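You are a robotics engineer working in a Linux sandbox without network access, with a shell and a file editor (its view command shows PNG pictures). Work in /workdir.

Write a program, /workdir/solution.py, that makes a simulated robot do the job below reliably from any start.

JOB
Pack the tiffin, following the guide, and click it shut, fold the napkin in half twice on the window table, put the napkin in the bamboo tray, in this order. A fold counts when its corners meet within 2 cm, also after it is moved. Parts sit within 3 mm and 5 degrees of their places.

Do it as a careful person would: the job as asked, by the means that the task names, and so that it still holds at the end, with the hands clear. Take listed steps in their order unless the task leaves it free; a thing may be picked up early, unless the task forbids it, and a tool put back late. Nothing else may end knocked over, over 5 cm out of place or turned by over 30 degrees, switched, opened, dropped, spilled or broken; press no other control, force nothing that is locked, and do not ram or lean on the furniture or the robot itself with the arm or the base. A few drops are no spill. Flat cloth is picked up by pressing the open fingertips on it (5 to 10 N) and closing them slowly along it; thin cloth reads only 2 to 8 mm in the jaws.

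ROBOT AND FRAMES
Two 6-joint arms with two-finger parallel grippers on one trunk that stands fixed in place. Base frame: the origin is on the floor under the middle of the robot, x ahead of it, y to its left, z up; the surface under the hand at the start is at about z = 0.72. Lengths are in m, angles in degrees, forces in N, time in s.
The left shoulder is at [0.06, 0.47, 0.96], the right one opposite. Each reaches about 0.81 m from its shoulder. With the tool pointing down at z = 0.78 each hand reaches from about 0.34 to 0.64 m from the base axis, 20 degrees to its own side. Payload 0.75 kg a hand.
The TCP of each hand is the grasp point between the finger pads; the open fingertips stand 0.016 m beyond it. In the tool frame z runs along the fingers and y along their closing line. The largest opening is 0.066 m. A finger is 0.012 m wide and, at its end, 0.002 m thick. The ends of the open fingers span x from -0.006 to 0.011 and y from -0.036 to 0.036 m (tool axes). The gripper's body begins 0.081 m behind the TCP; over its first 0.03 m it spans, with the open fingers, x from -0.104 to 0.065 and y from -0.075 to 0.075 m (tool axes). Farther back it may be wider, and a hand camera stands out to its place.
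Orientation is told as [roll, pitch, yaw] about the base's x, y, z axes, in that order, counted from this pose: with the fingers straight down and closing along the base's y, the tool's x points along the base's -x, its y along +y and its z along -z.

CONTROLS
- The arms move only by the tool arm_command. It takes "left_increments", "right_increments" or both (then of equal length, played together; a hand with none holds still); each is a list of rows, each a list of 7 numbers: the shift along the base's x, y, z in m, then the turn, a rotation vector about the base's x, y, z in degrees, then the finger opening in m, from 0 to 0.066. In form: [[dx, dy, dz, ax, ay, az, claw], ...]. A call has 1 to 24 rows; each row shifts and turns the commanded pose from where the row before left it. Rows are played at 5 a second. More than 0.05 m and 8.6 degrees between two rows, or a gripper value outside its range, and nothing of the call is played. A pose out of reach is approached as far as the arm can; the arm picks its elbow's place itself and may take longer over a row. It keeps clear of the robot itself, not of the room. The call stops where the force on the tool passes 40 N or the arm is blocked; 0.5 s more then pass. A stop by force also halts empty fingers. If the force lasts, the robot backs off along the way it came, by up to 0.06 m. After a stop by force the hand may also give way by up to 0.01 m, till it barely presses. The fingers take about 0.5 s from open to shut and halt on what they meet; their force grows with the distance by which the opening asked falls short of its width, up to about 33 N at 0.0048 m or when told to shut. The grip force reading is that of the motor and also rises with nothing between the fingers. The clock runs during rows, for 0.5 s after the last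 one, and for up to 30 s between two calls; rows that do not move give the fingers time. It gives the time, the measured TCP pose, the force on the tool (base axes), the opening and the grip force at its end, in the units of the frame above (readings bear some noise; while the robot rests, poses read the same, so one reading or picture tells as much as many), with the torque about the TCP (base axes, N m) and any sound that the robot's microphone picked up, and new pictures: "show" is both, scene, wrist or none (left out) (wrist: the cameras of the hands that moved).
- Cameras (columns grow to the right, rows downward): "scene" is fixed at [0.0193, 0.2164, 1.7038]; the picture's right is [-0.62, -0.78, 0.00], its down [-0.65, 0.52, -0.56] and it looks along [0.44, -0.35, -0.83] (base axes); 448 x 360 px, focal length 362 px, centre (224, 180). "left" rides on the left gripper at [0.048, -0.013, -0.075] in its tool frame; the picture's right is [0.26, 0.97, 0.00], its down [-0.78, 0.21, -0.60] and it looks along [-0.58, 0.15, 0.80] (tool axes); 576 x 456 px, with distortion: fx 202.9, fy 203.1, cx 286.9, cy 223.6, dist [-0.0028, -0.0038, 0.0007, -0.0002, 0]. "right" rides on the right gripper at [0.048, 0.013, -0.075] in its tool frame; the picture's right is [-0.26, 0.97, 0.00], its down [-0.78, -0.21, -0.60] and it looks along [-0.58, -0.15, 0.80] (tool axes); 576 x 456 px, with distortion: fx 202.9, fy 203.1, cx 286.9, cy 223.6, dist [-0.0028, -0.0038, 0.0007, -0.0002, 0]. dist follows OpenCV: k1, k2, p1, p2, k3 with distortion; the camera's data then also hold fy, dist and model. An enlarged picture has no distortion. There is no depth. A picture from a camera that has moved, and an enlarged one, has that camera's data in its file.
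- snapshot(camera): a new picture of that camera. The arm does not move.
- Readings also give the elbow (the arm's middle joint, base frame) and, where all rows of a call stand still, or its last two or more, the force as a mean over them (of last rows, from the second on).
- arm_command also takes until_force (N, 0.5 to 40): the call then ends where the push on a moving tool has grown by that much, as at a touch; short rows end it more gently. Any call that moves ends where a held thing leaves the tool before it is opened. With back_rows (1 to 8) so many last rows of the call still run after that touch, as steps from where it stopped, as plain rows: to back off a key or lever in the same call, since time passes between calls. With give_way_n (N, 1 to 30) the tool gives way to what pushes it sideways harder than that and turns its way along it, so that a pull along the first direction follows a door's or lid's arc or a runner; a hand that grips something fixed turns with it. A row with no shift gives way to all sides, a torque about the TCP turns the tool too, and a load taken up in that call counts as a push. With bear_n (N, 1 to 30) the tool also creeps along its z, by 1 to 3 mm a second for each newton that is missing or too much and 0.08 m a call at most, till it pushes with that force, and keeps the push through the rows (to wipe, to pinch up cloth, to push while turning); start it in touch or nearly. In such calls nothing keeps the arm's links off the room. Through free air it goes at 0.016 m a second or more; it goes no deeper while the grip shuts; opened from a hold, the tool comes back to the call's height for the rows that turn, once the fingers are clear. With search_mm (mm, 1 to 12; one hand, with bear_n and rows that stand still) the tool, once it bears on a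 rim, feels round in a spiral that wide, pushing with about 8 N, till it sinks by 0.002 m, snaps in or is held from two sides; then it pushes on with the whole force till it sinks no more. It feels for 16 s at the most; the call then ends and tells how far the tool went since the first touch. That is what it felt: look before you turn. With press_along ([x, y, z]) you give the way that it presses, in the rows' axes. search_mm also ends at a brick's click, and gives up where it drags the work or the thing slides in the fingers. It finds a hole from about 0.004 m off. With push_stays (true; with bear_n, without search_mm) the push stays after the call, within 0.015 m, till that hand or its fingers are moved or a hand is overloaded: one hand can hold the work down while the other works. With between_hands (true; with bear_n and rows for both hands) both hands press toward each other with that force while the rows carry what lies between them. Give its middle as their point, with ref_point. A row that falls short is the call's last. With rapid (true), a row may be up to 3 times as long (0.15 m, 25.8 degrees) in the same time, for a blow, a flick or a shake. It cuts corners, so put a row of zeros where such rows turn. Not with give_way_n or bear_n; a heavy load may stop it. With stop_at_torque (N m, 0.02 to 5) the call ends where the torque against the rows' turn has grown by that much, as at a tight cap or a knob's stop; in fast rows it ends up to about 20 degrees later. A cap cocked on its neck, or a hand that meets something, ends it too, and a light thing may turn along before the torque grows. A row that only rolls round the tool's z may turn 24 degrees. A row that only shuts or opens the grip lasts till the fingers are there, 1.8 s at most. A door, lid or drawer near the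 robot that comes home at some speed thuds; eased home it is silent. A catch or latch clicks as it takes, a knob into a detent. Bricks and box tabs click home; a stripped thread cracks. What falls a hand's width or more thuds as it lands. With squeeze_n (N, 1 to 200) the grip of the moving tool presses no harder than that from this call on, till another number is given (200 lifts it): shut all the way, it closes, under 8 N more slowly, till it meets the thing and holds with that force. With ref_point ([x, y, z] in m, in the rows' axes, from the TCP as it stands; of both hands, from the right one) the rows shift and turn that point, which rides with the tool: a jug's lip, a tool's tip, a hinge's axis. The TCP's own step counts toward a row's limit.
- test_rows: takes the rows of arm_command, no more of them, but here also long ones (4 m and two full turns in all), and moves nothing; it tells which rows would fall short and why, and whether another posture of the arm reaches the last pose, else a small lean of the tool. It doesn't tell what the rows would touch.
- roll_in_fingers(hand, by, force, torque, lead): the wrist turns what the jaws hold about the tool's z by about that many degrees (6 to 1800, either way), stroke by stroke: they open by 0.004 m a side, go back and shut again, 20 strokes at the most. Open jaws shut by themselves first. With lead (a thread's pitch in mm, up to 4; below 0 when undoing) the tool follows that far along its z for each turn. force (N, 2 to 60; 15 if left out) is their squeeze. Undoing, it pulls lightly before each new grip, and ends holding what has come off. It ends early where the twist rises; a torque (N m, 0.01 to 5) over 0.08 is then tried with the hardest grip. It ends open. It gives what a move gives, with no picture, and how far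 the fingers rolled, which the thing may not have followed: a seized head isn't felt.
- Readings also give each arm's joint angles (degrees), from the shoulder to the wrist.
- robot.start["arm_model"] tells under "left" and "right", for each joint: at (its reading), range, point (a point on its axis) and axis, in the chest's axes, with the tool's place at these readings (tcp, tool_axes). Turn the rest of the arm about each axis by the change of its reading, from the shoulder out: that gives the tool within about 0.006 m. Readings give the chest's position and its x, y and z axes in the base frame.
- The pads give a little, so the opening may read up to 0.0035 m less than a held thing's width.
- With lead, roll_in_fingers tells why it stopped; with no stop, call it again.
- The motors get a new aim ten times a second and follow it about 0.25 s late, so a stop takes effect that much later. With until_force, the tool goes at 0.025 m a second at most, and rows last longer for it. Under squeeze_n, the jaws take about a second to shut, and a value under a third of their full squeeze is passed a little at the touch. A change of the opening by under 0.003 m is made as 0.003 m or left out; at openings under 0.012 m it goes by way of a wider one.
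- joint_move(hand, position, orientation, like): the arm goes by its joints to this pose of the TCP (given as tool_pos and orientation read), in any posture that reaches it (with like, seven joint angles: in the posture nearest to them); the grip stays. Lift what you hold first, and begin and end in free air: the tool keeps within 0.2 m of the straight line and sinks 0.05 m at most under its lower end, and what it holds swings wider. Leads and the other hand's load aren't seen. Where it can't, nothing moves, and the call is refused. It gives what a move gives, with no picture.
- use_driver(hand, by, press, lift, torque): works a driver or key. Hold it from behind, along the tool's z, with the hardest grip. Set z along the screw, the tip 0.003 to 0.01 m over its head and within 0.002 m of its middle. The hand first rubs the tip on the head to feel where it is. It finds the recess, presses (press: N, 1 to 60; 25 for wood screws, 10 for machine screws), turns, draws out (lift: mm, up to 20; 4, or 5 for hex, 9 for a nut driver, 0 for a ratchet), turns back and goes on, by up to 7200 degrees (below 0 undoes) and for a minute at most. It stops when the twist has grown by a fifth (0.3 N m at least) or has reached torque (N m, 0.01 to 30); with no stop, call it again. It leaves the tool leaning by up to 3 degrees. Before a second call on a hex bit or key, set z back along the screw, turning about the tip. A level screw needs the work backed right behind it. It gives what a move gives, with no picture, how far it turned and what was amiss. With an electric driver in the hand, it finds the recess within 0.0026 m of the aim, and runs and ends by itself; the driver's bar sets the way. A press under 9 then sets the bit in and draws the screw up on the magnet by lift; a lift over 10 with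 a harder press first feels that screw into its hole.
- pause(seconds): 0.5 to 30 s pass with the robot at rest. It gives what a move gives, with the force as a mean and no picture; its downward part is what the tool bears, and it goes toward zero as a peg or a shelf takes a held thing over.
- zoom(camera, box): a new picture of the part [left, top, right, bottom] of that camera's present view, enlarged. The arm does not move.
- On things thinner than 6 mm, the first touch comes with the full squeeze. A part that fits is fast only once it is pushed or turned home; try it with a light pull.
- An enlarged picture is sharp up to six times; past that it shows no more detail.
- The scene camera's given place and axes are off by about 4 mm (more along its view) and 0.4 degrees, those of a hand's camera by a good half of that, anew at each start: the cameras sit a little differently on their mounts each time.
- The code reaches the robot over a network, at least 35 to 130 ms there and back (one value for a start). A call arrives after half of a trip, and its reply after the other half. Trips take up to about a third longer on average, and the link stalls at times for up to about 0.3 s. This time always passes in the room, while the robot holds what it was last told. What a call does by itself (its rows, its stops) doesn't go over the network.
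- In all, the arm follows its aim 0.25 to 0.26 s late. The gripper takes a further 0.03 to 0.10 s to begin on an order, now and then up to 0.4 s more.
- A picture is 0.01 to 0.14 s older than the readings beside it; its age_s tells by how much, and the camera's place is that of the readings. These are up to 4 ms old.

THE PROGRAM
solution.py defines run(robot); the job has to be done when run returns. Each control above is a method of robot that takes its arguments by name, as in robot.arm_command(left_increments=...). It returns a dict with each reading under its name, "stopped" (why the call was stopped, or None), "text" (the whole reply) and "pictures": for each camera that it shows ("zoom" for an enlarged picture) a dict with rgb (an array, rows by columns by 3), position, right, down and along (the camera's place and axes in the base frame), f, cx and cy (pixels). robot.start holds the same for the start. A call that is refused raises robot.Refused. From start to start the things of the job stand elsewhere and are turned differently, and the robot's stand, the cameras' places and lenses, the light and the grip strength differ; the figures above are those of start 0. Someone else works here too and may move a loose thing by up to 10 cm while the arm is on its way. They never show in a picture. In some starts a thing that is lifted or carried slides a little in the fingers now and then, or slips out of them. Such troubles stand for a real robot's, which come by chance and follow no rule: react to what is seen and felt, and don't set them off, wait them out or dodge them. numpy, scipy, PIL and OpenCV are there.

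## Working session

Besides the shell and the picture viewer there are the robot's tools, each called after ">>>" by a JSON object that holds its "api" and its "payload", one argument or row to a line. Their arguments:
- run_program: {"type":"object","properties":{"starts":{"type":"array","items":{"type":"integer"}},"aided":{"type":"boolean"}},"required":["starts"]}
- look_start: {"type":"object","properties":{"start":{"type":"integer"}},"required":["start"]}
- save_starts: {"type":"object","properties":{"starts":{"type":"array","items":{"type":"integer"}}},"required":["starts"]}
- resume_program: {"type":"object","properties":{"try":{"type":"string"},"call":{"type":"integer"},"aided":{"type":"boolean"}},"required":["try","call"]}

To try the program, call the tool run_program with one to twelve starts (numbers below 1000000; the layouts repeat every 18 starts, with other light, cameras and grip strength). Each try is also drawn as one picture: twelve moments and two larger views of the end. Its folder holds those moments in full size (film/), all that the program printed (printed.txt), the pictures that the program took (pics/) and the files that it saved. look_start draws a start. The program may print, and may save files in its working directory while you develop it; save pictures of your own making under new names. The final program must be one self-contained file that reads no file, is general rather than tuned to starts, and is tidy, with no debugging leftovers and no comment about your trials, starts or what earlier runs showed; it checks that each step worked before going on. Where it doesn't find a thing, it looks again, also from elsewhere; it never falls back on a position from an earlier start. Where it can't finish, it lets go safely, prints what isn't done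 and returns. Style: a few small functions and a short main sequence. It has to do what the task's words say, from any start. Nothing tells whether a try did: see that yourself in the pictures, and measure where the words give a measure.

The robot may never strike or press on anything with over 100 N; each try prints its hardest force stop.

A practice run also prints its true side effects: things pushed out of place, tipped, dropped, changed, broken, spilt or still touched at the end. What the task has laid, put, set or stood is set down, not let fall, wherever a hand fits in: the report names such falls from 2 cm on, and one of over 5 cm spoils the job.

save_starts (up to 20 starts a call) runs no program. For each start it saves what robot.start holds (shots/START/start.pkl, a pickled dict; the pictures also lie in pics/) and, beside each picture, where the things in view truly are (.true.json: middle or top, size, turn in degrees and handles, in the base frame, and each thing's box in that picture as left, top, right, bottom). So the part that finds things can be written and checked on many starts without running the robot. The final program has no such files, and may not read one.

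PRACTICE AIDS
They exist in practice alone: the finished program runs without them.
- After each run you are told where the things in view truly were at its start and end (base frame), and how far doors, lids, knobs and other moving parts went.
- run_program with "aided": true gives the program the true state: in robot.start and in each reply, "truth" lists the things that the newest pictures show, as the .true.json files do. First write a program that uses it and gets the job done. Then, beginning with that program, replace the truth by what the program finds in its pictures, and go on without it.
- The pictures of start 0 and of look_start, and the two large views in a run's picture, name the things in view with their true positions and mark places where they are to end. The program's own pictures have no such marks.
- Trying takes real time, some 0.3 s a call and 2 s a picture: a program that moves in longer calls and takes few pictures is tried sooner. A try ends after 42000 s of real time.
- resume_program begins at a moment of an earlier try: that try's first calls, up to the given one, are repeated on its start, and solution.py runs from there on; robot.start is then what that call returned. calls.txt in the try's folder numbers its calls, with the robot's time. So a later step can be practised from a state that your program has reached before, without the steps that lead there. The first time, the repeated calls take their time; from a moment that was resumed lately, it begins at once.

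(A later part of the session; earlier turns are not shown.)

View /workdir/v/a.png

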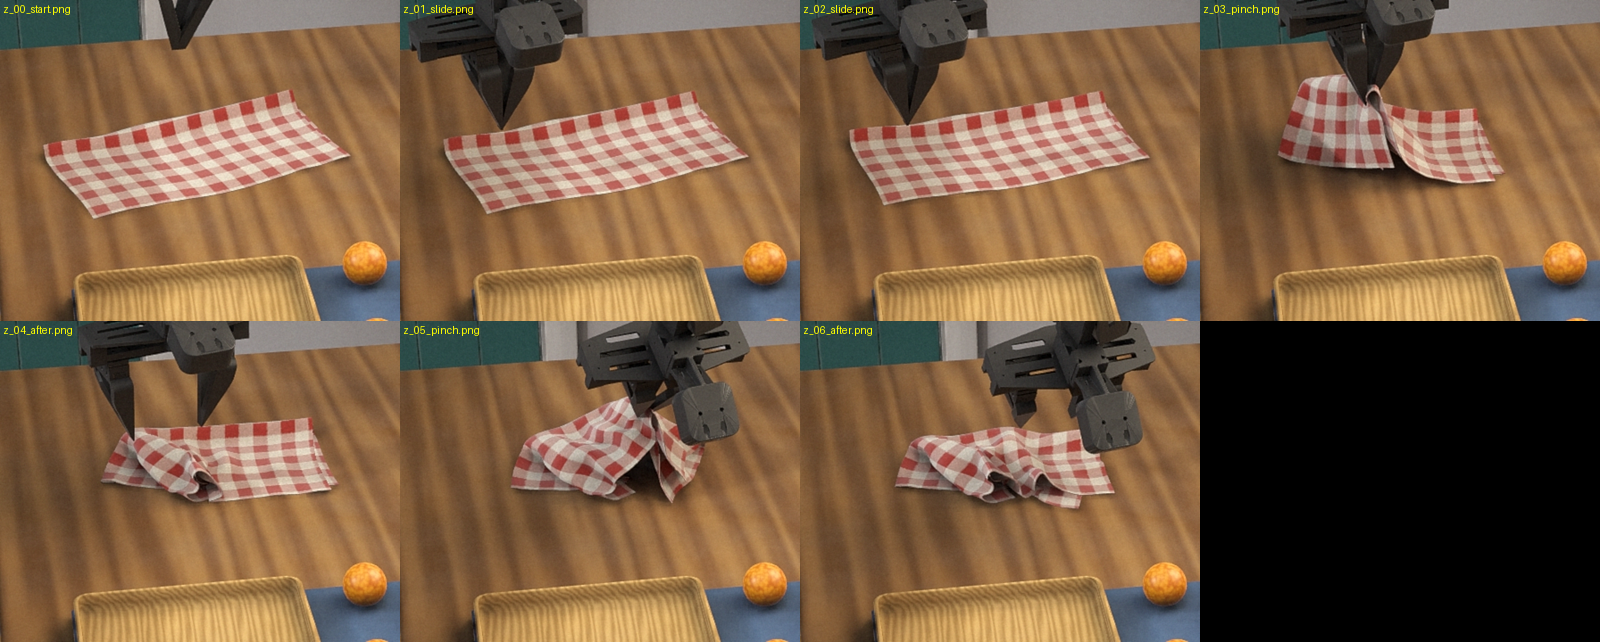

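```bash
cd /workdir && cp src/70_napkin.py old/70_napkin_B.py
python3 - <<'E'
s=open('old/70_napkin_A.py').read()
head=s[:s.index('def squeeze(')]
body='''def squeeze(hands, inward, opening, force, tilts=(0.0, 0.0)):
    """Press the fingertips down and change the opening while each hand's inner finger stays put.

    The hands tilt from the first of two angles to the second, outer finger down.
    Returns where the inner fingers came to bear.
    """
    press, axis, pins = dict(bear_n=force, press_along=[0, 0, -1]), np.cross(inward, UP), {}
    for _ in range(4):
        play({arm: [[0] * 6 + [arm.opening]] * 10 for arm in hands}, **press)
        pins = pins or {arm: arm.tip + inward * arm.width / 2 for arm in hands}
        LOG("pressed", hands, inward)
        rows = {}
        for arm in hands:
            widths = np.r_[arm.opening, np.linspace(arm.opening, opening, 11)]
            angles = np.r_[0, np.interp(np.linspace(0, 1, 11) ** 2, (0, 1), tilts) - arm.rot[:, 2] @ inward]
            places = [-inward * w / 2 - turn(a * axis) @ arm.rot @ TIP for w, a in zip(widths, angles)]
            rows[arm] = np.c_[np.diff(places, axis=0), np.outer(np.degrees(np.diff(angles)), axis), widths[1:]].tolist()
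            rows[arm] += [[0] * 6 + [opening]] * 3
        stopped = play(rows, **press)["stopped"]
        for arm in hands:
            arm.opening = arm.width if stopped and arm.width > 0.008 else opening
        if not stopped:
            break
    LOG("shut", hands, inward)
    return pins


def shift(hands, pose, step, within=0.006):
    settle({arm: pose(arm, arm.tip + step) for arm in hands}, within)


def pinch(edges, inward, pose, depth):
    """Take all layers at points of an edge: one finger pins them, the other brings them up against it.

    pose(arm, tip) gives a hand's pose. Returns where the cloth was pinned.
    """
    goals, tilts = {}, (0.045, 0.09) if BARE > 0 else (0.005, 0.005)
    for arm, edge in edges.items():
        arm.opening = depth + BARE
        middle = edge + inward * (depth - arm.opening / 2) + 0.016 * UP
        goals[arm] = tip_pose(middle, turn(tilts[0] * np.cross(inward, UP)) @ pose(arm, middle)[1])
    settle(goals)
    pins = squeeze(edges, inward, 0.0, 8, tilts)
    shift(edges, pose, 0.02 * UP)
    DEBUG("pinched")
    return pins


def lay_off(hands, inward, pose, depth):
    """Let pinched cloth go where the fingers are, and smooth out what they had gathered."""
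    pins = squeeze(hands, inward, min(OPEN, depth + 0.006), 4)
    shift(hands, pose, 0.04 * UP)
    DEBUG("let go")
    for arm in hands:
        arm.opening = 0.006
    for height in (0.04, 0.014):
        settle({arm: pose(arm, at(pins[arm] + 0.005 * inward, TABLE_Z + height)) for arm in hands}, 0.004)
    squeeze(hands, inward, OPEN, 4)
    shift(hands, pose, 0.07 * UP, 0.01)
    DEBUG("smoothed")


def find_corners(guesses, inward):
    """The corners at one end of the napkin, each as the hand above it sees it; and what that hand sees."""
    across, found = np.cross(UP, inward), {}
    for arm, guess in guesses.items():
        cloth = Cloth([look(arm)], guess)
        found[arm] = cloth.corner(guess, inward, across * np.sign((sum(guesses.values()) - 2 * guess) @ across)), cloth
        CORNER(arm, found[arm][0])
        if found[arm][0] is None:
            raise Trouble("a corner of the napkin is not in sight")
    return found


def take_corners(guesses, inward, pose, depth, inset):
    """Pinch the two corners of one end. Returns each hand's hold, inward and sideways of its corner."""
    across, goals = np.cross(UP, inward), {}
    for arm, guess in guesses.items():
        arm.opening = depth + BARE
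        tip = guess + inward * depth / 2 + 0.065 * UP
        goals[arm] = pose(arm, tip - 0.02 * at(pose(arm, tip)[1][:, 0], 0))
    settle({arm: (pos + 0.05 * UP, rot) for arm, (pos, rot) in goals.items()}, 0.05)
    settle(goals, 0.01)
    found, edges = find_corners(guesses, inward), {}
    for arm, (corner, cloth) in found.items():
        side = across * np.sign((sum(guesses.values()) - 2 * corner) @ across)
        edges[arm] = cloth.edge(corner + inset * side, inward)
    pins = pinch(edges, inward, pose, depth)
    return {arm: np.array([inward, across]) @ (pins[arm] - found[arm][0]) for arm in guesses}


def carry(hands, pose, span, places):
    """Take both hands, a span apart, through places: their middle, and the bearing at right angles to their line."""
    sweep({arm: [pose(arm, middle + sign * span / 2 * heading(angle + np.pi / 2), angle) for middle, angle in places]
           for arm, sign in zip(hands, (1, -1))})


def meet_corners(holds, pose, guesses, back, depth):
    """Bring the held corners onto the two that lie near these guesses, and let them go."""
    found, (left, right) = find_corners(guesses, back), holds
    across = unit(found[left][0] - found[right][0])
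    back = np.cross(across, UP)
    spots = {arm: found[arm][0] + holds[arm] @ [back, across] for arm in holds}

    def aligned(arm, tip):
        return pose(arm, tip, bearing(back))

    sweep({arm: [aligned(arm, spots[arm] + 0.008 * back + 0.03 * UP)] for arm in holds})
    settle({arm: aligned(arm, spots[arm] + 0.014 * UP) for arm in holds})
    print("spots", [(spots[arm] * 1e3).round() for arm in holds], [(h * 1e3).round() for h in holds.values()])
    DEBUG("down")
    lay_off(holds, back, aligned, depth)


def end_corners(left, right, box, end):
    """The two corners of a rectangle's near (-1) or far (1) end, by the hand that takes each."""
    middle, sides, angle = box
    return {arm: middle + end * heading(angle) * sides[0] / 2 + sign * heading(angle + np.pi / 2) * sides[1] / 2
            for arm, sign in ((left, 1), (right, -1))}


def first_fold(left, right, box, table_edge):
    """Take the near corners, turn the hanging napkin to the right, lay it down and fold it there."""
    def pose(arm, tip, angle=box[2]):
        return arm.reaching(tip, angle + np.pi / 2, angle + np.pi / 2 if tip[2] < TABLE_Z + 0.07 else None)

    depth, first, last = DEPTH1, box[2], np.radians(-86)
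    holds = take_corners(end_corners(left, right, box, -1), heading(first), pose, depth, 0.014)
    span, hanging, back = gap(left.tip, right.tip) - 0.003, NAPKIN - depth, heading(last)
    start, bottom = at(left.tip + right.tip, 2 * TABLE_Z) / 2, at((max(NEAREST, table_edge) + 0.015 + NAPKIN / 2, 0.075), TABLE_Z)
    top, begin = start + 0.07 * heading(first) + (hanging + 0.025) * UP, bottom - 0.015 * back + (hanging + 0.025) * UP
    way = [(0.02, hanging - 0.012), (0.08, hanging - 0.07), (0.15, hanging - 0.13), (0.125, hanging - 0.135), (depth + 0.042, 0.055)]
    carry(holds, pose, span, [(start + 0.025 * heading(first) + 0.08 * UP, first)]
          + [(top + (begin - top) * k, first + (last - first) * k) for k in np.linspace(0, 1, 6)]
          + [(bottom + along * back + height * UP, last) for along, height in way])
    meet_corners(holds, pose, end_corners(left, right, (bottom, (0, NAPKIN), last), -1), back, depth)


def second_fold(left, right, box):
    """Take the far end of the half napkin, hands leaning apart, and bring it onto the near end."""
    def pose(arm, tip, angle=box[2]):
        quarter = np.pi / 2 if arm is left else -np.pi / 2
        return arm.reaching(tip, angle + quarter, angle - quarter, 0.26)

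    depth, ahead = DEPTH2, heading(box[2])
    holds = take_corners(end_corners(left, right, box, 1), -ahead, pose, depth, 0.022)
    holds = {arm: hold * [1, -1] for arm, hold in holds.items()}
    start, radius = at(left.tip + right.tip, 2 * TABLE_Z) / 2, NAPKIN / 2 - depth
    carry(holds, pose, gap(left.tip, right.tip) - 0.002,
          [(start + radius * ((np.cos(a) - 1) * ahead + 0.8 * np.sin(a) * UP), box[2]) for a in np.linspace(0.5, 2.2, 6)])
    DEBUG("over")
    meet_corners(holds, pose, end_corners(left, right, box, -1), ahead, depth)
'''
open('src/70_napkin.py','w').write(head+body)
E
cat > t8.py <<'E'
def napkin_hooks(d):
    L,R=d.L,d.R; d.n=0
    def dbg(tag):
        r=d.scene(P(.4,.02,.76),.22); cv2.imwrite('z_%02d_%s.png'%(d.n,tag.split()[0]),r['pictures']['zoom']['rgb'][...,::-1]); d.n+=1
        if tag[:6]=='survey' and len(tag)>8: tag='survey'
        c=corners(d); m=lambda v:(v*1e3).round().astype(int).tolist()
        print(tag,m(c),'L',m(L.tip),L.width,'R',m(R.tip),R.width)
        pairs=[(i,j) for i in range(4) for j in range(i) if np.linalg.norm(c[i]-c[j])<.06]
        if pairs and tag in('let go','smoothed','survey'): print('   ERR',tag,[((i,j),m(c[i]-c[j]),round(1e3*np.linalg.norm(c[i]-c[j]))) for i,j in pairs])
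    def log(tag,hands,inward): print('  ',tag,[((a.tip*1e3).round().astype(int).tolist(),round(float(np.degrees(a.rot[:,2]@inward)),1),a.width) for a in hands])
    def corner(arm,p):
        if p is not None:
            c=np.array([mine(d,k) for k in corners(d) if k[2]<.73]); print('   corner',arm.side,(p*1e3).round()[:2],'off',((p-c[np.linalg.norm(c-p,axis=1).argmin()])*1e3).round()[:2])
    globals().update(DEBUG=dbg,LOG=log,CORNER=corner,nap=lambda *a:None)
def napkin_steps(d,steps):
    L,R=d.L,d.R; edge=d.board[0]-.22; napkin_hooks(d)
    box=survey(L,R,edge)
    if 1 in steps:
        c=end_corners(L,R,box,-1); limit=max(NEAREST,edge+.015); x=min(p[0] for p in c.values())
        if x<limit+.008 or gap(c[R],R.shoulder)>.58:
            slide_napkin(L,box[0],P(limit+.03-x,-c[R][1],0)); box=survey(L,R,edge)
        first_fold(L,R,box,edge); box=survey(L,R,edge); print('CALL fold1 done',R.reply['t'])
    if 2 in steps: second_fold(L,R,box); box=survey(L,R,edge); print('CALL fold2 done',R.reply['t'])
def run(robot):
    d=Dev(robot); L,R=d.L,d.R; hook(d)
    v=int(round(d.true('bamboo tray')[0]['centre'][1]*1e3))
    top=v in (-292,-265)
    globals().update(dict(BARE=-.010,DEPTH1=.044,DEPTH2=.066) if top else dict(BARE=.010,DEPTH1=.028,DEPTH2=.048)); print('VARIANT top',top)
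    try:
        L.move(P(.3,.2,.95)); d.calib(); R.move(P(.3,-.45,.95),hand_pose(0)); calibL(d)
        napkin_steps(d,[1,2])
    finally: d.save()
E
cat > tdry.py <<'E'
def run(robot):
    d=Dev(robot); L,R=d.L,d.R
    def dbg(tag): print(tag,[(a.tip.round(3),np.degrees(np.arccos(-a.rot[2,2])).round(),np.degrees(a.q[1:3]).round()) for a in (L,R)])
    class C:
        def edge(s,p,i): return p
    globals().update(DEBUG=dbg,LOG=lambda *a:None,find_corners=lambda g,i:{a:(p,C()) for a,p in g.items()},BARE=.01,DEPTH1=.028,DEPTH2=.048)
    for edge,yaw in((.21,-.3),(.265,.3)):
        settle({L: L.reaching(at((0.30, 0.50), 0.92), 0.0), R: R.reaching(at((0.36, -0.28), 0.97), 0.0)}, 0.05)
        first_fold(L,R,(P(.44,.13,.72),np.array([.26,.26]),yaw),edge)
        settle({L: L.reaching(at((0.30, 0.50), 0.92), 0.0), R: R.reaching(at((0.36, -0.28), 0.97), 0.0)}, 0.05)
        second_fold(L,R,(P(max(.25,edge)+.15,.01,.72),np.array([.26,.13]),D(4)))
E
cat t_common.py tdry.py > t.py; ./build.sh t.py; python3 dry.py 0 2>&1 | sed 's/array//g;s/np.float64//g' | tail -24; cat t_common.py t8.py > t.py; ./build.sh t.py
```

```text
let go [(([0.527, 0.073, 0.772]), (11.0), ([62., 40.])), (([0.295, 0.054, 0.772]), (0.0), ([58., 47.]))]
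smoothed [(([0.525, 0.082, 0.794]), (7.0), ([61., 38.])), (([0.295, 0.06 , 0.803]), (0.0), ([58., 41.]))]
Traceback (most recent call last):
  File "/workdir/dry.py", line 35, in <module>
    G['run'](r); print('dry ok',r.t,r.calls)
    ~~~~~~~~^^^
  File "solution.py", line 884, in run
    second_fold(L,R,(P(max(.25,edge)+.15,.01,.72),np.([.26,.13]),D(4)))
    ~~~~~~~~~~~^^^^^^^^^^^^^^^^^^^^^^^^^^^^^^^^^^^^^^^^^^^^^^^^^^^^^^^^^^^^^
  File "solution.py", line 800, in second_fold
    holds = take_corners(end_corners(left, right, box, 1), -ahead, pose, depth, 0.022)
  File "solution.py", line 742, in take_corners
    pins = pinch(edges, inward, pose, depth)
  File "solution.py", line 696, in pinch
    settle(goals)
    ~~~~~~^^^^^^^
  File "solution.py", line 251, in settle
    sweep({arm: [goal] for arm, goal in goals.items()})
    ~~~~~^^^^^^^^^^^^^^^^^^^^^^^^^^^^^^^^^^^^^^^^^^^^^^
  File "solution.py", line 245, in sweep
    return follow(poses)
  File "solution.py", line 228, in follow
    raise Trouble(f"the {arm.side} arm cannot reach {np.round(way[-1][0], 3)}")
<run_path>.Trouble: the right arm cannot reach [ 0.53  -0.041  0.742]
```

```bash
cd /workdir && python3 - <<'E'
s=open('src/70_napkin.py').read()
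head=s[:s.index('def carry(')]
body='''def near_corners(left, right, box):
    """The two corners of a rectangle's near end, by the hand that takes each."""
    middle, sides, angle = box
    end = middle - heading(angle) * sides[0] / 2
    return {arm: end + sign * heading(angle + np.pi / 2) * sides[1] / 2 for arm, sign in ((left, 1), (right, -1))}


def lay_out(left, right, pose, first, last, bottom, depth):
    """Hang the napkin up, turn it from one bearing to another, lay half of it down from `bottom` and come back over it."""
    span, hanging, back = gap(left.tip, right.tip) - 0.003, NAPKIN - depth, heading(last)
    start = at(left.tip + right.tip, 2 * TABLE_Z) / 2
    top, begin = start + 0.07 * heading(first) + (hanging + 0.025) * UP, bottom - 0.015 * back + (hanging + 0.025) * UP
    places = [(start + 0.025 * heading(first) + 0.08 * UP, first)]
    places += [(top + (begin - top) * k, first + (last - first) * k) for k in np.linspace(0, 1, 6)]
    places += [(bottom + along * back + height * UP, last) for along, height in (
        (0.02, hanging - 0.012), (0.08, hanging - 0.07), (0.15, hanging - 0.13), (0.125, hanging - 0.135), (depth + 0.04, 0.05))]
    sweep({arm: [pose(arm, middle + sign * span / 2 * heading(angle + np.pi / 2), angle) for middle, angle in places]
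           for arm, sign in ((left, 1), (right, -1))})


def fold(left, right, box, pose, bottom, last, depth, inset):
    """Take the near end by its corners, lay the napkin out afresh and bring those corners onto the other two.

    pose(arm, tip, angle) gives a hand's pose while the napkin runs toward that bearing.
    """
    holds = take_corners(near_corners(left, right, box), heading(box[2]), lambda arm, tip: pose(arm, tip, box[2]), depth, inset)
    lay_out(left, right, pose, box[2], last, bottom, depth)
    DEBUG("over")
    found = find_corners(near_corners(left, right, (bottom, (0, box[1][1]), last)), heading(last))
    across = unit(found[left][0] - found[right][0])
    back = np.cross(across, UP)
    spots = {arm: found[arm][0] + holds[arm] @ [back, across] for arm in holds}
    sweep({arm: [pose(arm, spots[arm] + 0.008 * back + 0.03 * UP, bearing(back))] for arm in holds})
    settle({arm: pose(arm, spots[arm] + 0.014 * UP, bearing(back)) for arm in holds})
    print("spots", [(spots[arm] * 1e3).round() for arm in holds], [(h * 1e3).round() for h in holds.values()])
    DEBUG("down")
    lay_off(holds, back, lambda arm, tip: pose(arm, tip, bearing(back)), depth)


def first_fold(left, right, box, table_edge):
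    def pose(arm, tip, angle):
        return arm.reaching(tip, angle + np.pi / 2, angle + np.pi / 2 if tip[2] < TABLE_Z + 0.07 else None)

    bottom = at((max(NEAREST, table_edge) + 0.02 + NAPKIN / 2, 0.085), TABLE_Z)
    fold(left, right, box, pose, bottom, np.radians(-80), DEPTH1, 0.014)


def second_fold(left, right, box, table_edge):
    def pose(arm, tip, angle):
        quarter = np.pi / 2 if arm is left else -np.pi / 2
        return arm.reaching(tip, angle + quarter, angle - quarter, 0.26)

    fold(left, right, box, pose, at((max(NEAREST, table_edge) + 0.025, 0.0), TABLE_Z), 0.0, DEPTH2, 0.022)
'''
open('src/70_napkin.py','w').write(head+body)
E
sed -i 's/c=end_corners(L,R,box,-1)/c=near_corners(L,R,box)/; s/second_fold(L,R,box);/second_fold(L,R,box,edge);/' t8.py; sed -i 's/D(4)))/D(10)),edge)/' tdry.py
cat t_common.py tdry.py > t.py; ./build.sh t.py; python3 dry.py 0 2>&1 | sed 's/array//g;s/np.float64//g' | tail -14; cat t_common.py t8.py > t.py; ./build.sh t.py
```

```text
smoothed [(([0.303, 0.041, 0.807]), (15.0), ([29., 97.])), (([ 0.302, -0.041,  0.807]), (15.0), ([29., 97.]))]
pinched [(([0.308, 0.207, 0.759]), (0.0), ([ 23., 119.])), (([ 0.371, -0.013,  0.752]), (0.0), ([55., 58.]))]
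over [(([0.539, 0.037, 0.771]), (34.0), ([63., 45.])), (([ 0.316, -0.002,  0.769]), (0.0), ([49., 67.]))]
spots [([533.,  76., 720.]), ([306.,  36., 720.])] [([ 29., -15.]), ([29., 14.])]
down [(([0.534, 0.077, 0.733]), (18.0), ([63., 47.])), (([0.306, 0.036, 0.733]), (0.0), ([59., 53.]))]
let go [(([0.527, 0.09 , 0.772]), (7.0), ([63., 38.])), (([0.303, 0.053, 0.774]), (0.0), ([59., 44.]))]
smoothed [(([0.529, 0.104, 0.794]), (3.0), ([61., 38.])), (([0.302, 0.058, 0.8  ]), (0.0), ([59., 41.]))]
pinched [(([0.327, 0.038, 0.758]), (15.0), ([37., 95.])), (([ 0.343, -0.047,  0.754]), (15.0), ([39., 90.]))]
over [(([0.382, 0.044, 0.771]), (15.0), ([41., 84.])), (([ 0.382, -0.045,  0.769]), (15.0), ([41., 84.]))]
spots [([338.,  43., 720.]), ([338., -43., 720.])] [([ 48., -22.]), ([48., 22.])]
down [(([0.339, 0.043, 0.735]), (15.0), ([41., 92.])), (([ 0.339, -0.044,  0.733]), (15.0), ([41., 92.]))]
let go [(([0.31 , 0.046, 0.767]), (15.0), ([34., 98.])), (([ 0.31 , -0.047,  0.765]), (15.0), ([34., 98.]))]
smoothed [(([0.317, 0.042, 0.807]), (15.0), ([30., 95.])), (([ 0.317, -0.043,  0.807]), (15.0), ([30., 95.]))]
dry ok 204.60000000000008 90
```

>>> {"api": "run_program", "payload": {
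  "starts": [5,3,10,14],
  "aided": true
}}

```text
start 5: the program crashed; ended at 157 s after 99 calls; force stops 0; side effects: tf napkin is still touched; picture: runs/032_start5/film.png
truly, at the start (base frame, m): yellow rice tin middle [0.549, -0.444, 0.752], turned -105.0 degrees; roti roll middle [0.294, -0.465, 0.739], turned 0.0 degrees; roti roll middle [0.353, -0.445, 0.739], turned -95.0 degrees; roti roll middle [0.414, -0.465, 0.739], turned 0.0 degrees; laddoo sweet middle [0.514, -0.217, 0.747], turned 164.0 degrees; laddoo sweet middle [0.501, -0.33, 0.747], turned -90.0 degrees; laddoo sweet middle [0.569, -0.255, 0.747], turned -90.0 degrees; laddoo sweet middle [0.599, -0.312, 0.747], turned -76.0 degrees; red tiffin tin middle [0.335, -0.602, 0.752], turned -90.0 degrees; green tiffin tin middle [0.42, -0.728, 0.755], turned -90.0 degrees; tiffin lid middle [0.52, -0.615, 0.744], turned -90.0 degrees; napkin middle [0.371, 0.098, 0.72], its own corners [[0.254, 0.249, 0.721], [0.221, -0.009, 0.721], [0.481, -0.046, 0.721], [0.514, 0.212, 0.722]], 100% lying open; window table top [0.605, -0.45, 0.72], turned -90.0 degrees; tray top [0.367, -0.292, 0.733], turned -90.0 degrees; bamboo tray middle [0.367, -0.292, 0.739], turned -90.0 degrees; blue board middle [0.435, -0.49, 0.724], turned -90.0 degrees
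truly, at the end (base frame, m): yellow rice tin middle [0.549, -0.444, 0.752], turned -105.0 degrees; roti roll middle [0.294, -0.465, 0.739], turned 0.0 degrees; roti roll middle [0.353, -0.445, 0.739], turned -95.0 degrees; roti roll middle [0.414, -0.465, 0.739], turned 0.0 degrees; laddoo sweet middle [0.514, -0.217, 0.747], turned 164.0 degrees; laddoo sweet middle [0.501, -0.33, 0.747], turned -90.0 degrees; laddoo sweet middle [0.569, -0.255, 0.747], turned -90.0 degrees; laddoo sweet middle [0.599, -0.312, 0.747], turned -76.0 degrees; red tiffin tin middle [0.335, -0.602, 0.752], turned -90.0 degrees; green tiffin tin middle [0.42, -0.728, 0.755], turned -90.0 degrees; tiffin lid middle [0.52, -0.615, 0.744], turned -90.0 degrees; napkin middle [0.373, -0.031, 0.742], its own corners [[0.325, -0.005, 0.721], [0.364, 0.037, 0.756], [0.366, 0.056, 0.767], [0.275, -0.015, 0.725]], 29% lying open; window table top [0.605, -0.45, 0.72], turned -90.0 degrees; tray top [0.367, -0.292, 0.733], turned -90.0 degrees; bamboo tray middle [0.367, -0.292, 0.739], turned -90.0 degrees
 [290, 23, 733] 0.0018
   pressed [([506, 69, 724], 0.6, 0.0016), ([291, 23, 721], -0.3, 0.0018)]
   shut [([500, 85, 723], 0.6, 0.0498), ([290, 45, 720], 0.2, 0.0496)]
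let go [[503, 127, 722], [255, 73, 725], [249, 92, 721], [501, 136, 721]] L [501, 85, 765] 0.0502 R [288, 46, 759] 0.0499
   ERR let go [((2, 1), [-6, 19, -4], 20), ((3, 0), [-2, 9, -1], 9)]
   pressed [([509, 64, 724], 0.5, 0.0062), ([294, 19, 720], -0.5, 0.0066)]
   shut [([501, 83, 724], 1.0, 0.0653), ([294, 46, 720], -0.2, 0.0656)]
smoothed [[481, 166, 721], [249, 67, 726], [241, 84, 721], [476, 175, 721]] L [499, 84, 791] 0.0656 R [293, 48, 792] 0.0656
   ERR smoothed [((2, 1), [-8, 17, -5], 19), ((3, 0), [-5, 9, 0], 10)]
survey [[481, 166, 721], [249, 67, 726], [241, 84, 721], [476, 175, 721]] L [303, 500, 929] 0.0656 R [360, -275, 983] 0.0656
   ERR survey [((2, 1), [-8, 17, -5], 19), ((3, 0), [-5, 9, 0], 10)]
CALL fold1 done 126.8
   corner left [242.  91.] off [-8.  6.]
   corner right [289. -42.] off [  32. -110.]
   pressed [([286, 79, 724], 0.4, 0.0557), ([321, -5, 723], 1.7, 0.0558)]
   shut [([305, 84, 724], 0.1, 0.0077), ([341, 9, 722], 0.1, 0.0038)]
pinched [[482, 164, 721], [291, 74, 733], [285, 91, 745], [472, 175, 721]] L [305, 85, 742] 0.0077 R [341, 6, 739] 0.0022
over [[326, -5, 721], [364, 36, 756], [366, 56, 767], [275, -15, 725]] L [380, 42, 764] 0.0077 R [382, -39, 773] 0.0022
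Traceback (most recent call last):
  File "solution.py", line 896, in run
    napkin_steps(d,[1,2])
    ~~~~~~~~~~~~^^^^^^^^^
  File "solution.py", line 888, in napkin_steps
    if 2 in steps: second_fold(L,R,box,edge); box=survey(L,R,edge); print('CALL fold2 done',R.reply['t'])
                   ~~~~~~~~~~~^^^^^^^^^^^^^^
  File "solution.py", line 798, in second_fold
    fold(left, right, box, pose, at((max(NEAREST, table_edge) + 0.025, 0.0), TABLE_Z), 0.0, DEPTH2, 0.022)
    ~~~~^^^^^^^^^^^^^^^^^^^^^^^^^^^^^^^^^^^^^^^^^^^^^^^^^^^^^^^^^^^^^^^^^^^^^^^^^^^^^^^^^^^^^^^^^^^^^^^^^^
  File "solution.py", line 774, in fold
    found = find_corners(near_corners(left, right, (bottom, (0, box[1][1]), last)), heading(last))
  File "solution.py", line 725, in find_corners
    raise Trouble("a corner of the napkin is not in sight")
<run_path>.Trouble: a corner of the napkin is not in sight

start 3: the program crashed; ended at 52 s after 33 calls; force stops 0; side effects: none; picture: runs/032_start3/film.png
truly, at the start (base frame, m): yellow rice tin middle [0.53, -0.465, 0.752], turned -90.0 degrees; roti roll middle [0.294, -0.465, 0.739], turned 0.0 degrees; roti roll middle [0.354, -0.465, 0.739], turned 0.0 degrees; roti roll middle [0.426, -0.442, 0.739], turned 148.0 degrees; laddoo sweet middle [0.501, -0.255, 0.747], turned -90.0 degrees; laddoo sweet middle [0.501, -0.33, 0.747], turned -90.0 degrees; laddoo sweet middle [0.593, -0.206, 0.747], turned 36.0 degrees; laddoo sweet middle [0.569, -0.33, 0.747], turned -90.0 degrees; red tiffin tin middle [0.335, -0.602, 0.752], turned -90.0 degrees; green tiffin tin middle [0.42, -0.728, 0.755], turned -90.0 degrees; tiffin lid middle [0.52, -0.615, 0.744], turned -90.0 degrees; napkin middle [0.433, 0.092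, 0.72], its own corners [[0.309, 0.237, 0.721], [0.288, -0.022, 0.721], [0.55, -0.046, 0.721], [0.571, 0.213, 0.722]], 100% lying open; window table top [0.605, -0.45, 0.72], turned -90.0 degrees; tray top [0.367, -0.265, 0.733], turned -88.0 degrees; bamboo tray middle [0.367, -0.265, 0.739], turned -88.0 degrees; blue board middle [0.435, -0.49, 0.724], turned -90.0 degrees
truly, at the end (base frame, m): yellow rice tin middle [0.53, -0.465, 0.752], turned -90.0 degrees; roti roll middle [0.294, -0.465, 0.739], turned 0.0 degrees; roti roll middle [0.354, -0.465, 0.739], turned 0.0 degrees; roti roll middle [0.426, -0.442, 0.739], turned 148.0 degrees; laddoo sweet middle [0.501, -0.255, 0.747], turned -90.0 degrees; laddoo sweet middle [0.501, -0.33, 0.747], turned -90.0 degrees; laddoo sweet middle [0.593, -0.206, 0.747], turned 36.0 degrees; laddoo sweet middle [0.569, -0.33, 0.747], turned -90.0 degrees; red tiffin tin middle [0.335, -0.602, 0.752], turned -90.0 degrees; green tiffin tin middle [0.42, -0.728, 0.755], turned -90.0 degrees; tiffin lid middle [0.52, -0.615, 0.744], turned -90.0 degrees; napkin middle [0.433, 0.092, 0.72], its own corners [[0.309, 0.237, 0.721], [0.288, -0.022, 0.721], [0.55, -0.046, 0.721], [0.571, 0.213, 0.722]], 100% lying open; window table top [0.605, -0.45, 0.72], turned -90.0 degrees; tray top [0.367, -0.265, 0.733], turned -88.0 degrees; bamboo tray middle [0.367, -0.265, 0.739], turned -88.0 degrees
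VARIANT top True
calib [-0.463 -0.15   0.012  0.974 -1.033  1.82 ] [-0.145 -0.248  0.94  -1.493  3.424  1.845] 288 0.25130843461836266
calibL [ 0.015 -0.14   0.642 -1.271 -0.807 -1.207] [-2.241  3.056  3.014  0.982  0.603 -0.808] 122 0.30821605994195406
survey [[309, 237, 721], [288, -22, 721], [550, -46, 721], [571, 213, 722]] L [299, 499, 934] 0.0659 R [361, -281, 968] 0.04
   corner left [313. 239.] off [-3.  4.]
Traceback (most recent call last):
  File "solution.py", line 896, in run
    napkin_steps(d,[1,2])
    ~~~~~~~~~~~~^^^^^^^^^
  File "solution.py", line 887, in napkin_steps
    first_fold(L,R,box,edge); box=survey(L,R,edge); print('CALL fold1 done',R.reply['t'])
    ~~~~~~~~~~^^^^^^^^^^^^^^
  File "solution.py", line 790, in first_fold
    fold(left, right, box, pose, bottom, np.radians(-80), DEPTH1, 0.014)
    ~~~~^^^^^^^^^^^^^^^^^^^^^^^^^^^^^^^^^^^^^^^^^^^^^^^^^^^^^^^^^^^^^^^^
  File "solution.py", line 771, in fold
    holds = take_corners(near_corners(left, right, box), heading(box[2]), lambda arm, tip: pose(arm, tip, box[2]), depth, inset)
  File "solution.py", line 738, in take_corners
    found, edges = find_corners(guesses, inward), {}
                   ~~~~~~~~~~~~^^^^^^^^^^^^^^^^^
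  File "solution.py", line 725, in find_corners
    raise Trouble("a corner of the napkin is not in sight")
<run_path>.Trouble: a corner of the napkin is not in sight

start 10: the program crashed; ended at 74 s after 49 calls; force stops 0; side effects: tf napkin is still touched; picture: runs/032_start10/film.png
truly, at the start (base frame, m): yellow rice tin middle [0.535, -0.452, 0.752], turned -88.0 degrees; roti roll middle [0.299, -0.459, 0.739], turned 2.0 degrees; roti roll middle [0.359, -0.457, 0.739], turned 2.0 degrees; roti roll middle [0.406, -0.439, 0.739], turned 9.0 degrees; laddoo sweet middle [0.5, -0.243, 0.747], turned -88.0 degrees; laddoo sweet middle [0.512, -0.302, 0.747], turned 120.0 degrees; laddoo sweet middle [0.584, -0.214, 0.747], turned -130.0 degrees; laddoo sweet middle [0.574, -0.297, 0.747], turned 79.0 degrees; red tiffin tin middle [0.343, -0.595, 0.752], turned -88.0 degrees; green tiffin tin middle [0.432, -0.718, 0.755], turned -88.0 degrees; tiffin lid middle [0.529, -0.603, 0.744], turned -88.0 degrees; napkin middle [0.437, 0.136, 0.72], its own corners [[0.295, 0.264, 0.721], [0.307, 0.004, 0.721], [0.57, 0.013, 0.721], [0.558, 0.272, 0.722]], 100% lying open; window table top [0.605, -0.45, 0.72], turned -90.0 degrees; tray top [0.367, -0.284, 0.733], turned -88.0 degrees; blue board middle [0.44, -0.48, 0.724], turned -88.0 degrees; bamboo tray middle [0.367, -0.284, 0.739], turned -88.0 degrees
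truly, at the end (base frame, m): yellow rice tin middle [0.535, -0.452, 0.752], turned -88.0 degrees; roti roll middle [0.299, -0.459, 0.739], turned 2.0 degrees; roti roll middle [0.359, -0.457, 0.739], turned 2.0 degrees; roti roll middle [0.406, -0.439, 0.739], turned 9.0 degrees; laddoo sweet middle [0.5, -0.243, 0.747], turned -88.0 degrees; laddoo sweet middle [0.512, -0.302, 0.747], turned 120.0 degrees; laddoo sweet middle [0.584, -0.214, 0.747], turned -130.0 degrees; laddoo sweet middle [0.574, -0.297, 0.747], turned 79.0 degrees; red tiffin tin middle [0.343, -0.595, 0.752], turned -88.0 degrees; green tiffin tin middle [0.432, -0.718, 0.755], turned -88.0 degrees; tiffin lid middle [0.529, -0.603, 0.744], turned -88.0 degrees; napkin middle [0.38, 0.097, 0.857], its own corners [[0.514, 0.147, 0.959], [0.291, 0.07, 0.996], [0.246, 0.075, 0.757], [0.465, 0.155, 0.721]], 15% lying open; window table top [0.605, -0.45, 0.72], turned -90.0 degrees; tray top [0.367, -0.284, 0.733], turned -88.0 degrees
VARIANT top False
calib [ 1.189  0.271 -0.543 -2.727  1.685 -2.179] [-5.651 -1.368  5.005 -2.052  1.27  -0.182] 280 0.22844892386058202
calibL [ 1.35  -1.948  3.036 -2.135 -3.158 -4.964] [ 0.199  5.032  3.33  -0.346 -0.362 -0.249] 198 0.3602431568440511
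survey [[295, 264, 721], [307, 4, 721], [570, 13, 721], [558, 272, 722]] L [299, 500, 931] 0.066 R [358, -281, 967] 0.04
   corner left [292. 271.] off [-6.  7.]
   corner right [302.   7.] off [-6.  2.]
   pressed [([304, 254, 725], 3.1, 0.0381), ([312, 26, 724], 3.2, 0.0374)]
   shut [([324, 249, 725], 5.4, 0.0013), ([328, 34, 724], 5.2, 0.0022)]
pinched [[321, 259, 738], [335, 22, 763], [569, 10, 721], [551, 270, 722]] L [323, 250, 744] 0.0011 R [331, 36, 747] 0.0022
  !! t=74.2 ['right hand out of reach, approached as far as the arm can: row 3 (row 3: the arm is stretched; short by 0.004 m and 1.0 degrees)']
over [[514, 148, 959], [291, 70, 996], [252, 87, 756], [465, 155, 721]] L [497, 141, 969] 0.0011 R [304, 76, 987] 0.0022
Traceback (most recent call last):
  File "solution.py", line 896, in run
    napkin_steps(d,[1,2])
    ~~~~~~~~~~~~^^^^^^^^^
  File "solution.py", line 887, in napkin_steps
    first_fold(L,R,box,edge); box=survey(L,R,edge); print('CALL fold1 done',R.reply['t'])
    ~~~~~~~~~~^^^^^^^^^^^^^^
  File "solution.py", line 790, in first_fold
    fold(left, right, box, pose, bottom, np.radians(-80), DEPTH1, 0.014)
    ~~~~^^^^^^^^^^^^^^^^^^^^^^^^^^^^^^^^^^^^^^^^^^^^^^^^^^^^^^^^^^^^^^^^
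  File "solution.py", line 774, in fold
    found = find_corners(near_corners(left, right, (bottom, (0, box[1][1]), last)), heading(last))
  File "solution.py", line 725, in find_corners
    raise Trouble("a corner of the napkin is not in sight")
<run_path>.Trouble: a corner of the napkin is not in sight

start 14: the program crashed; ended at 78 s after 52 calls; force stops 0; side effects: tf napkin is still touched; picture: runs/032_start14/film.png
truly, at the start (base frame, m): yellow rice tin middle [0.58, -0.415, 0.752], turned -90.0 degrees; roti roll middle [0.344, -0.415, 0.739], turned 0.0 degrees; roti roll middle [0.401, -0.389, 0.739], turned -39.0 degrees; roti roll middle [0.464, -0.415, 0.739], turned 0.0 degrees; laddoo sweet middle [0.551, -0.205, 0.747], turned -90.0 degrees; laddoo sweet middle [0.551, -0.28, 0.747], turned -90.0 degrees; laddoo sweet middle [0.622, -0.187, 0.747], turned -172.0 degrees; laddoo sweet middle [0.607, -0.252, 0.747], turned 122.0 degrees; red tiffin tin middle [0.385, -0.552, 0.752], turned -90.0 degrees; green tiffin tin middle [0.47, -0.678, 0.755], turned -90.0 degrees; tiffin lid middle [0.57, -0.565, 0.744], turned -90.0 degrees; napkin middle [0.516, 0.141, 0.72], its own corners [[0.357, 0.246, 0.721], [0.407, -0.009, 0.721], [0.666, 0.039, 0.721], [0.615, 0.294, 0.722]], 100% lying open; tray top [0.417, -0.242, 0.733], turned -90.0 degrees; blue board middle [0.485, -0.44, 0.724], turned -90.0 degrees; bamboo tray middle [0.417, -0.242, 0.739], turned -90.0 degrees
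truly, at the end (base frame, m): yellow rice tin middle [0.58, -0.415, 0.752], turned -90.0 degrees; roti roll middle [0.344, -0.415, 0.739], turned 0.0 degrees; roti roll middle [0.401, -0.389, 0.739], turned -39.0 degrees; roti roll middle [0.464, -0.415, 0.739], turned 0.0 degrees; laddoo sweet middle [0.551, -0.205, 0.747], turned -90.0 degrees; laddoo sweet middle [0.551, -0.28, 0.747], turned -90.0 degrees; laddoo sweet middle [0.622, -0.187, 0.747], turned -172.0 degrees; laddoo sweet middle [0.607, -0.252, 0.747], turned 122.0 degrees; red tiffin tin middle [0.385, -0.552, 0.752], turned -90.0 degrees; green tiffin tin middle [0.47, -0.678, 0.755], turned -90.0 degrees; tiffin lid middle [0.57, -0.565, 0.744], turned -90.0 degrees; napkin middle [0.416, 0.107, 0.849], its own corners [[0.54, 0.147, 0.974], [0.312, 0.074, 0.964], [0.291, 0.057, 0.732], [0.537, 0.118, 0.721]], 12% lying open; window table top [0.655, -0.4, 0.72], turned -90.0 degrees; tray top [0.417, -0.242, 0.733], turned -90.0 degrees; bamboo tray middle [0.417, -0.242, 0.739], turned -90.0 degrees
VARIANT top False
calib [ 0.249 -0.347  0.241 -0.666 -2.055 -1.658] [-1.269 -1.766  0.504 -5.369 -0.246  0.403] 275 0.2863657112220486
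calibL [-1.629 -0.396  0.817  2.272  1.56   0.361] [-0.01   2.697  1.98   2.02  -0.283 -0.945] 208 0.26218321306988934
survey [[357, 246, 721], [407, -9, 721], [666, 39, 721], [615, 294, 722]] L [300, 499, 934] 0.066 R [359, -279, 966] 0.04
   corner left [355. 249.] off [-8.  4.]
   corner right [414.  -5.] off [1. 5.]
   pressed [([367, 236, 721], 3.0, 0.0384), ([422, 12, 727], 2.8, 0.0376)]
   shut [([385, 238, 721], 5.3, 0.0016), ([438, 23, 727], 5.6, 0.0016)]
pinched [[378, 253, 757], [434, 7, 736], [658, 44, 721], [599, 298, 722]] L [386, 238, 740] 0.0016 R [437, 21, 744] 0.0016
  !! t=77.4 ['right hand out of reach, approached as far as the arm can: row 7 (row 7: the arm is stretched; short by 0.008 m and 4.0 degrees)']
  !! t=78.2 ['right hand out of reach, approached as far as the arm can: row 1 (row 1: the arm is stretched; short by 0.008 m and 0.0 degrees)']
over [[540, 147, 973], [312, 75, 965], [291, 54, 734], [536, 114, 721]] L [525, 137, 955] 0.0016 R [329, 75, 975] 0.0016
Traceback (most recent call last):
  File "solution.py", line 896, in run
    napkin_steps(d,[1,2])
    ~~~~~~~~~~~~^^^^^^^^^
  File "solution.py", line 887, in napkin_steps
    first_fold(L,R,box,edge); box=survey(L,R,edge); print('CALL fold1 done',R.reply['t'])
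    ~~~~~~~~~~^^^^^^^^^^^^^^
  File "solution.py", line 790, in first_fold
    fold(left, right, box, pose, bottom, np.radians(-80), DEPTH1, 0.014)
    ~~~~^^^^^^^^^^^^^^^^^^^^^^^^^^^^^^^^^^^^^^^^^^^^^^^^^^^^^^^^^^^^^^^^
  File "solution.py", line 774, in fold
    found = find_corners(near_corners(left, right, (bottom, (0, box[1][1]), last)), heading(last))
  File "solution.py", line 725, in find_corners
    raise Trouble("a corner of the napkin is not in sight")
<run_path>.Trouble: a corner of the napkin is not in sight
```

```bash
cd /workdir && head -22 runs/032_start5/printed.txt | tail -18 | sed 's/array//g'; ls runs/032_start3/pics | tail -4;  python3 mont.py 4 450 runs/032_start5/z_0{2,3,4,5,6,8,9}*.png $(ls runs/032_start3/pics/*right.png | tail -1)
```

```text
survey [[305, 271, 721], [269, 13, 721], [529, -25, 721], [564, 231, 722]] L [305, 497, 937] 0.0659 R [361, -280, 967] 0.04
   corner left [304. 275.] off [-11.   4.]
   corner right [278.  14.] off [1. 0.]
   pressed [([328, 257, 722], 0.2, 0.0339), ([310, 29, 720], 0.8, 0.0339)]
   shut [([344, 253, 722], 0.1, 0.0018), ([318, 36, 720], 0.1, 0.0034)]
pinched [[345, 263, 730], [298, 21, 740], [515, -28, 721], [555, 229, 722]] L [343, 254, 742] 0.0018 R [320, 38, 742] 0.0019
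  !! t=94.2 ['left hand out of reach, approached as far as the arm can: row 23 (row 23: the arm would meet the other arm; short by 0.014 m and 6.0 degrees)']
  !! t=95.0 ['left hand out of reach, approached as far as the arm can: row 1 (row 1: the arm would meet the other arm; short by 0.005 m and 5.0 degrees)']
over [[537, 13, 761], [285, -15, 778], [252, 66, 721], [506, 114, 721]] L [523, 5, 764] 0.0016 R [313, -21, 785] 0.0018
   corner left [509. 118.] off [-6.  6.]
   corner right [261.  65.] off [ 0. -2.]
spots [([505.,  73., 720.]), ([289.,  23., 720.])] [([ 43., -14.]), ([47., 19.])]
down [[515, 82, 733], [262, 29, 727], [252, 66, 721], [506, 114, 721]] L [504, 72, 734] 0.0016 R [290, 23, 733] 0.0018
   pressed [([506, 69, 724], 0.6, 0.0016), ([291, 23, 721], -0.3, 0.0018)]
   shut [([500, 85, 723], 0.6, 0.0498), ([290, 45, 720], 0.2, 0.0496)]
let go [[503, 127, 722], [255, 73, 725], [249, 92, 721], [501, 136, 721]] L [501, 85, 765] 0.0502 R [288, 46, 759] 0.0499
   ERR let go [((2, 1), [-6, 19, -4], 20), ((3, 0), [-2, 9, -1], 9)]
   pressed [([509, 64, 724], 0.5, 0.0062), ([294, 19, 720], -0.5, 0.0066)]
039_left.json
039_left.png
040_right.json
040_right.png
```

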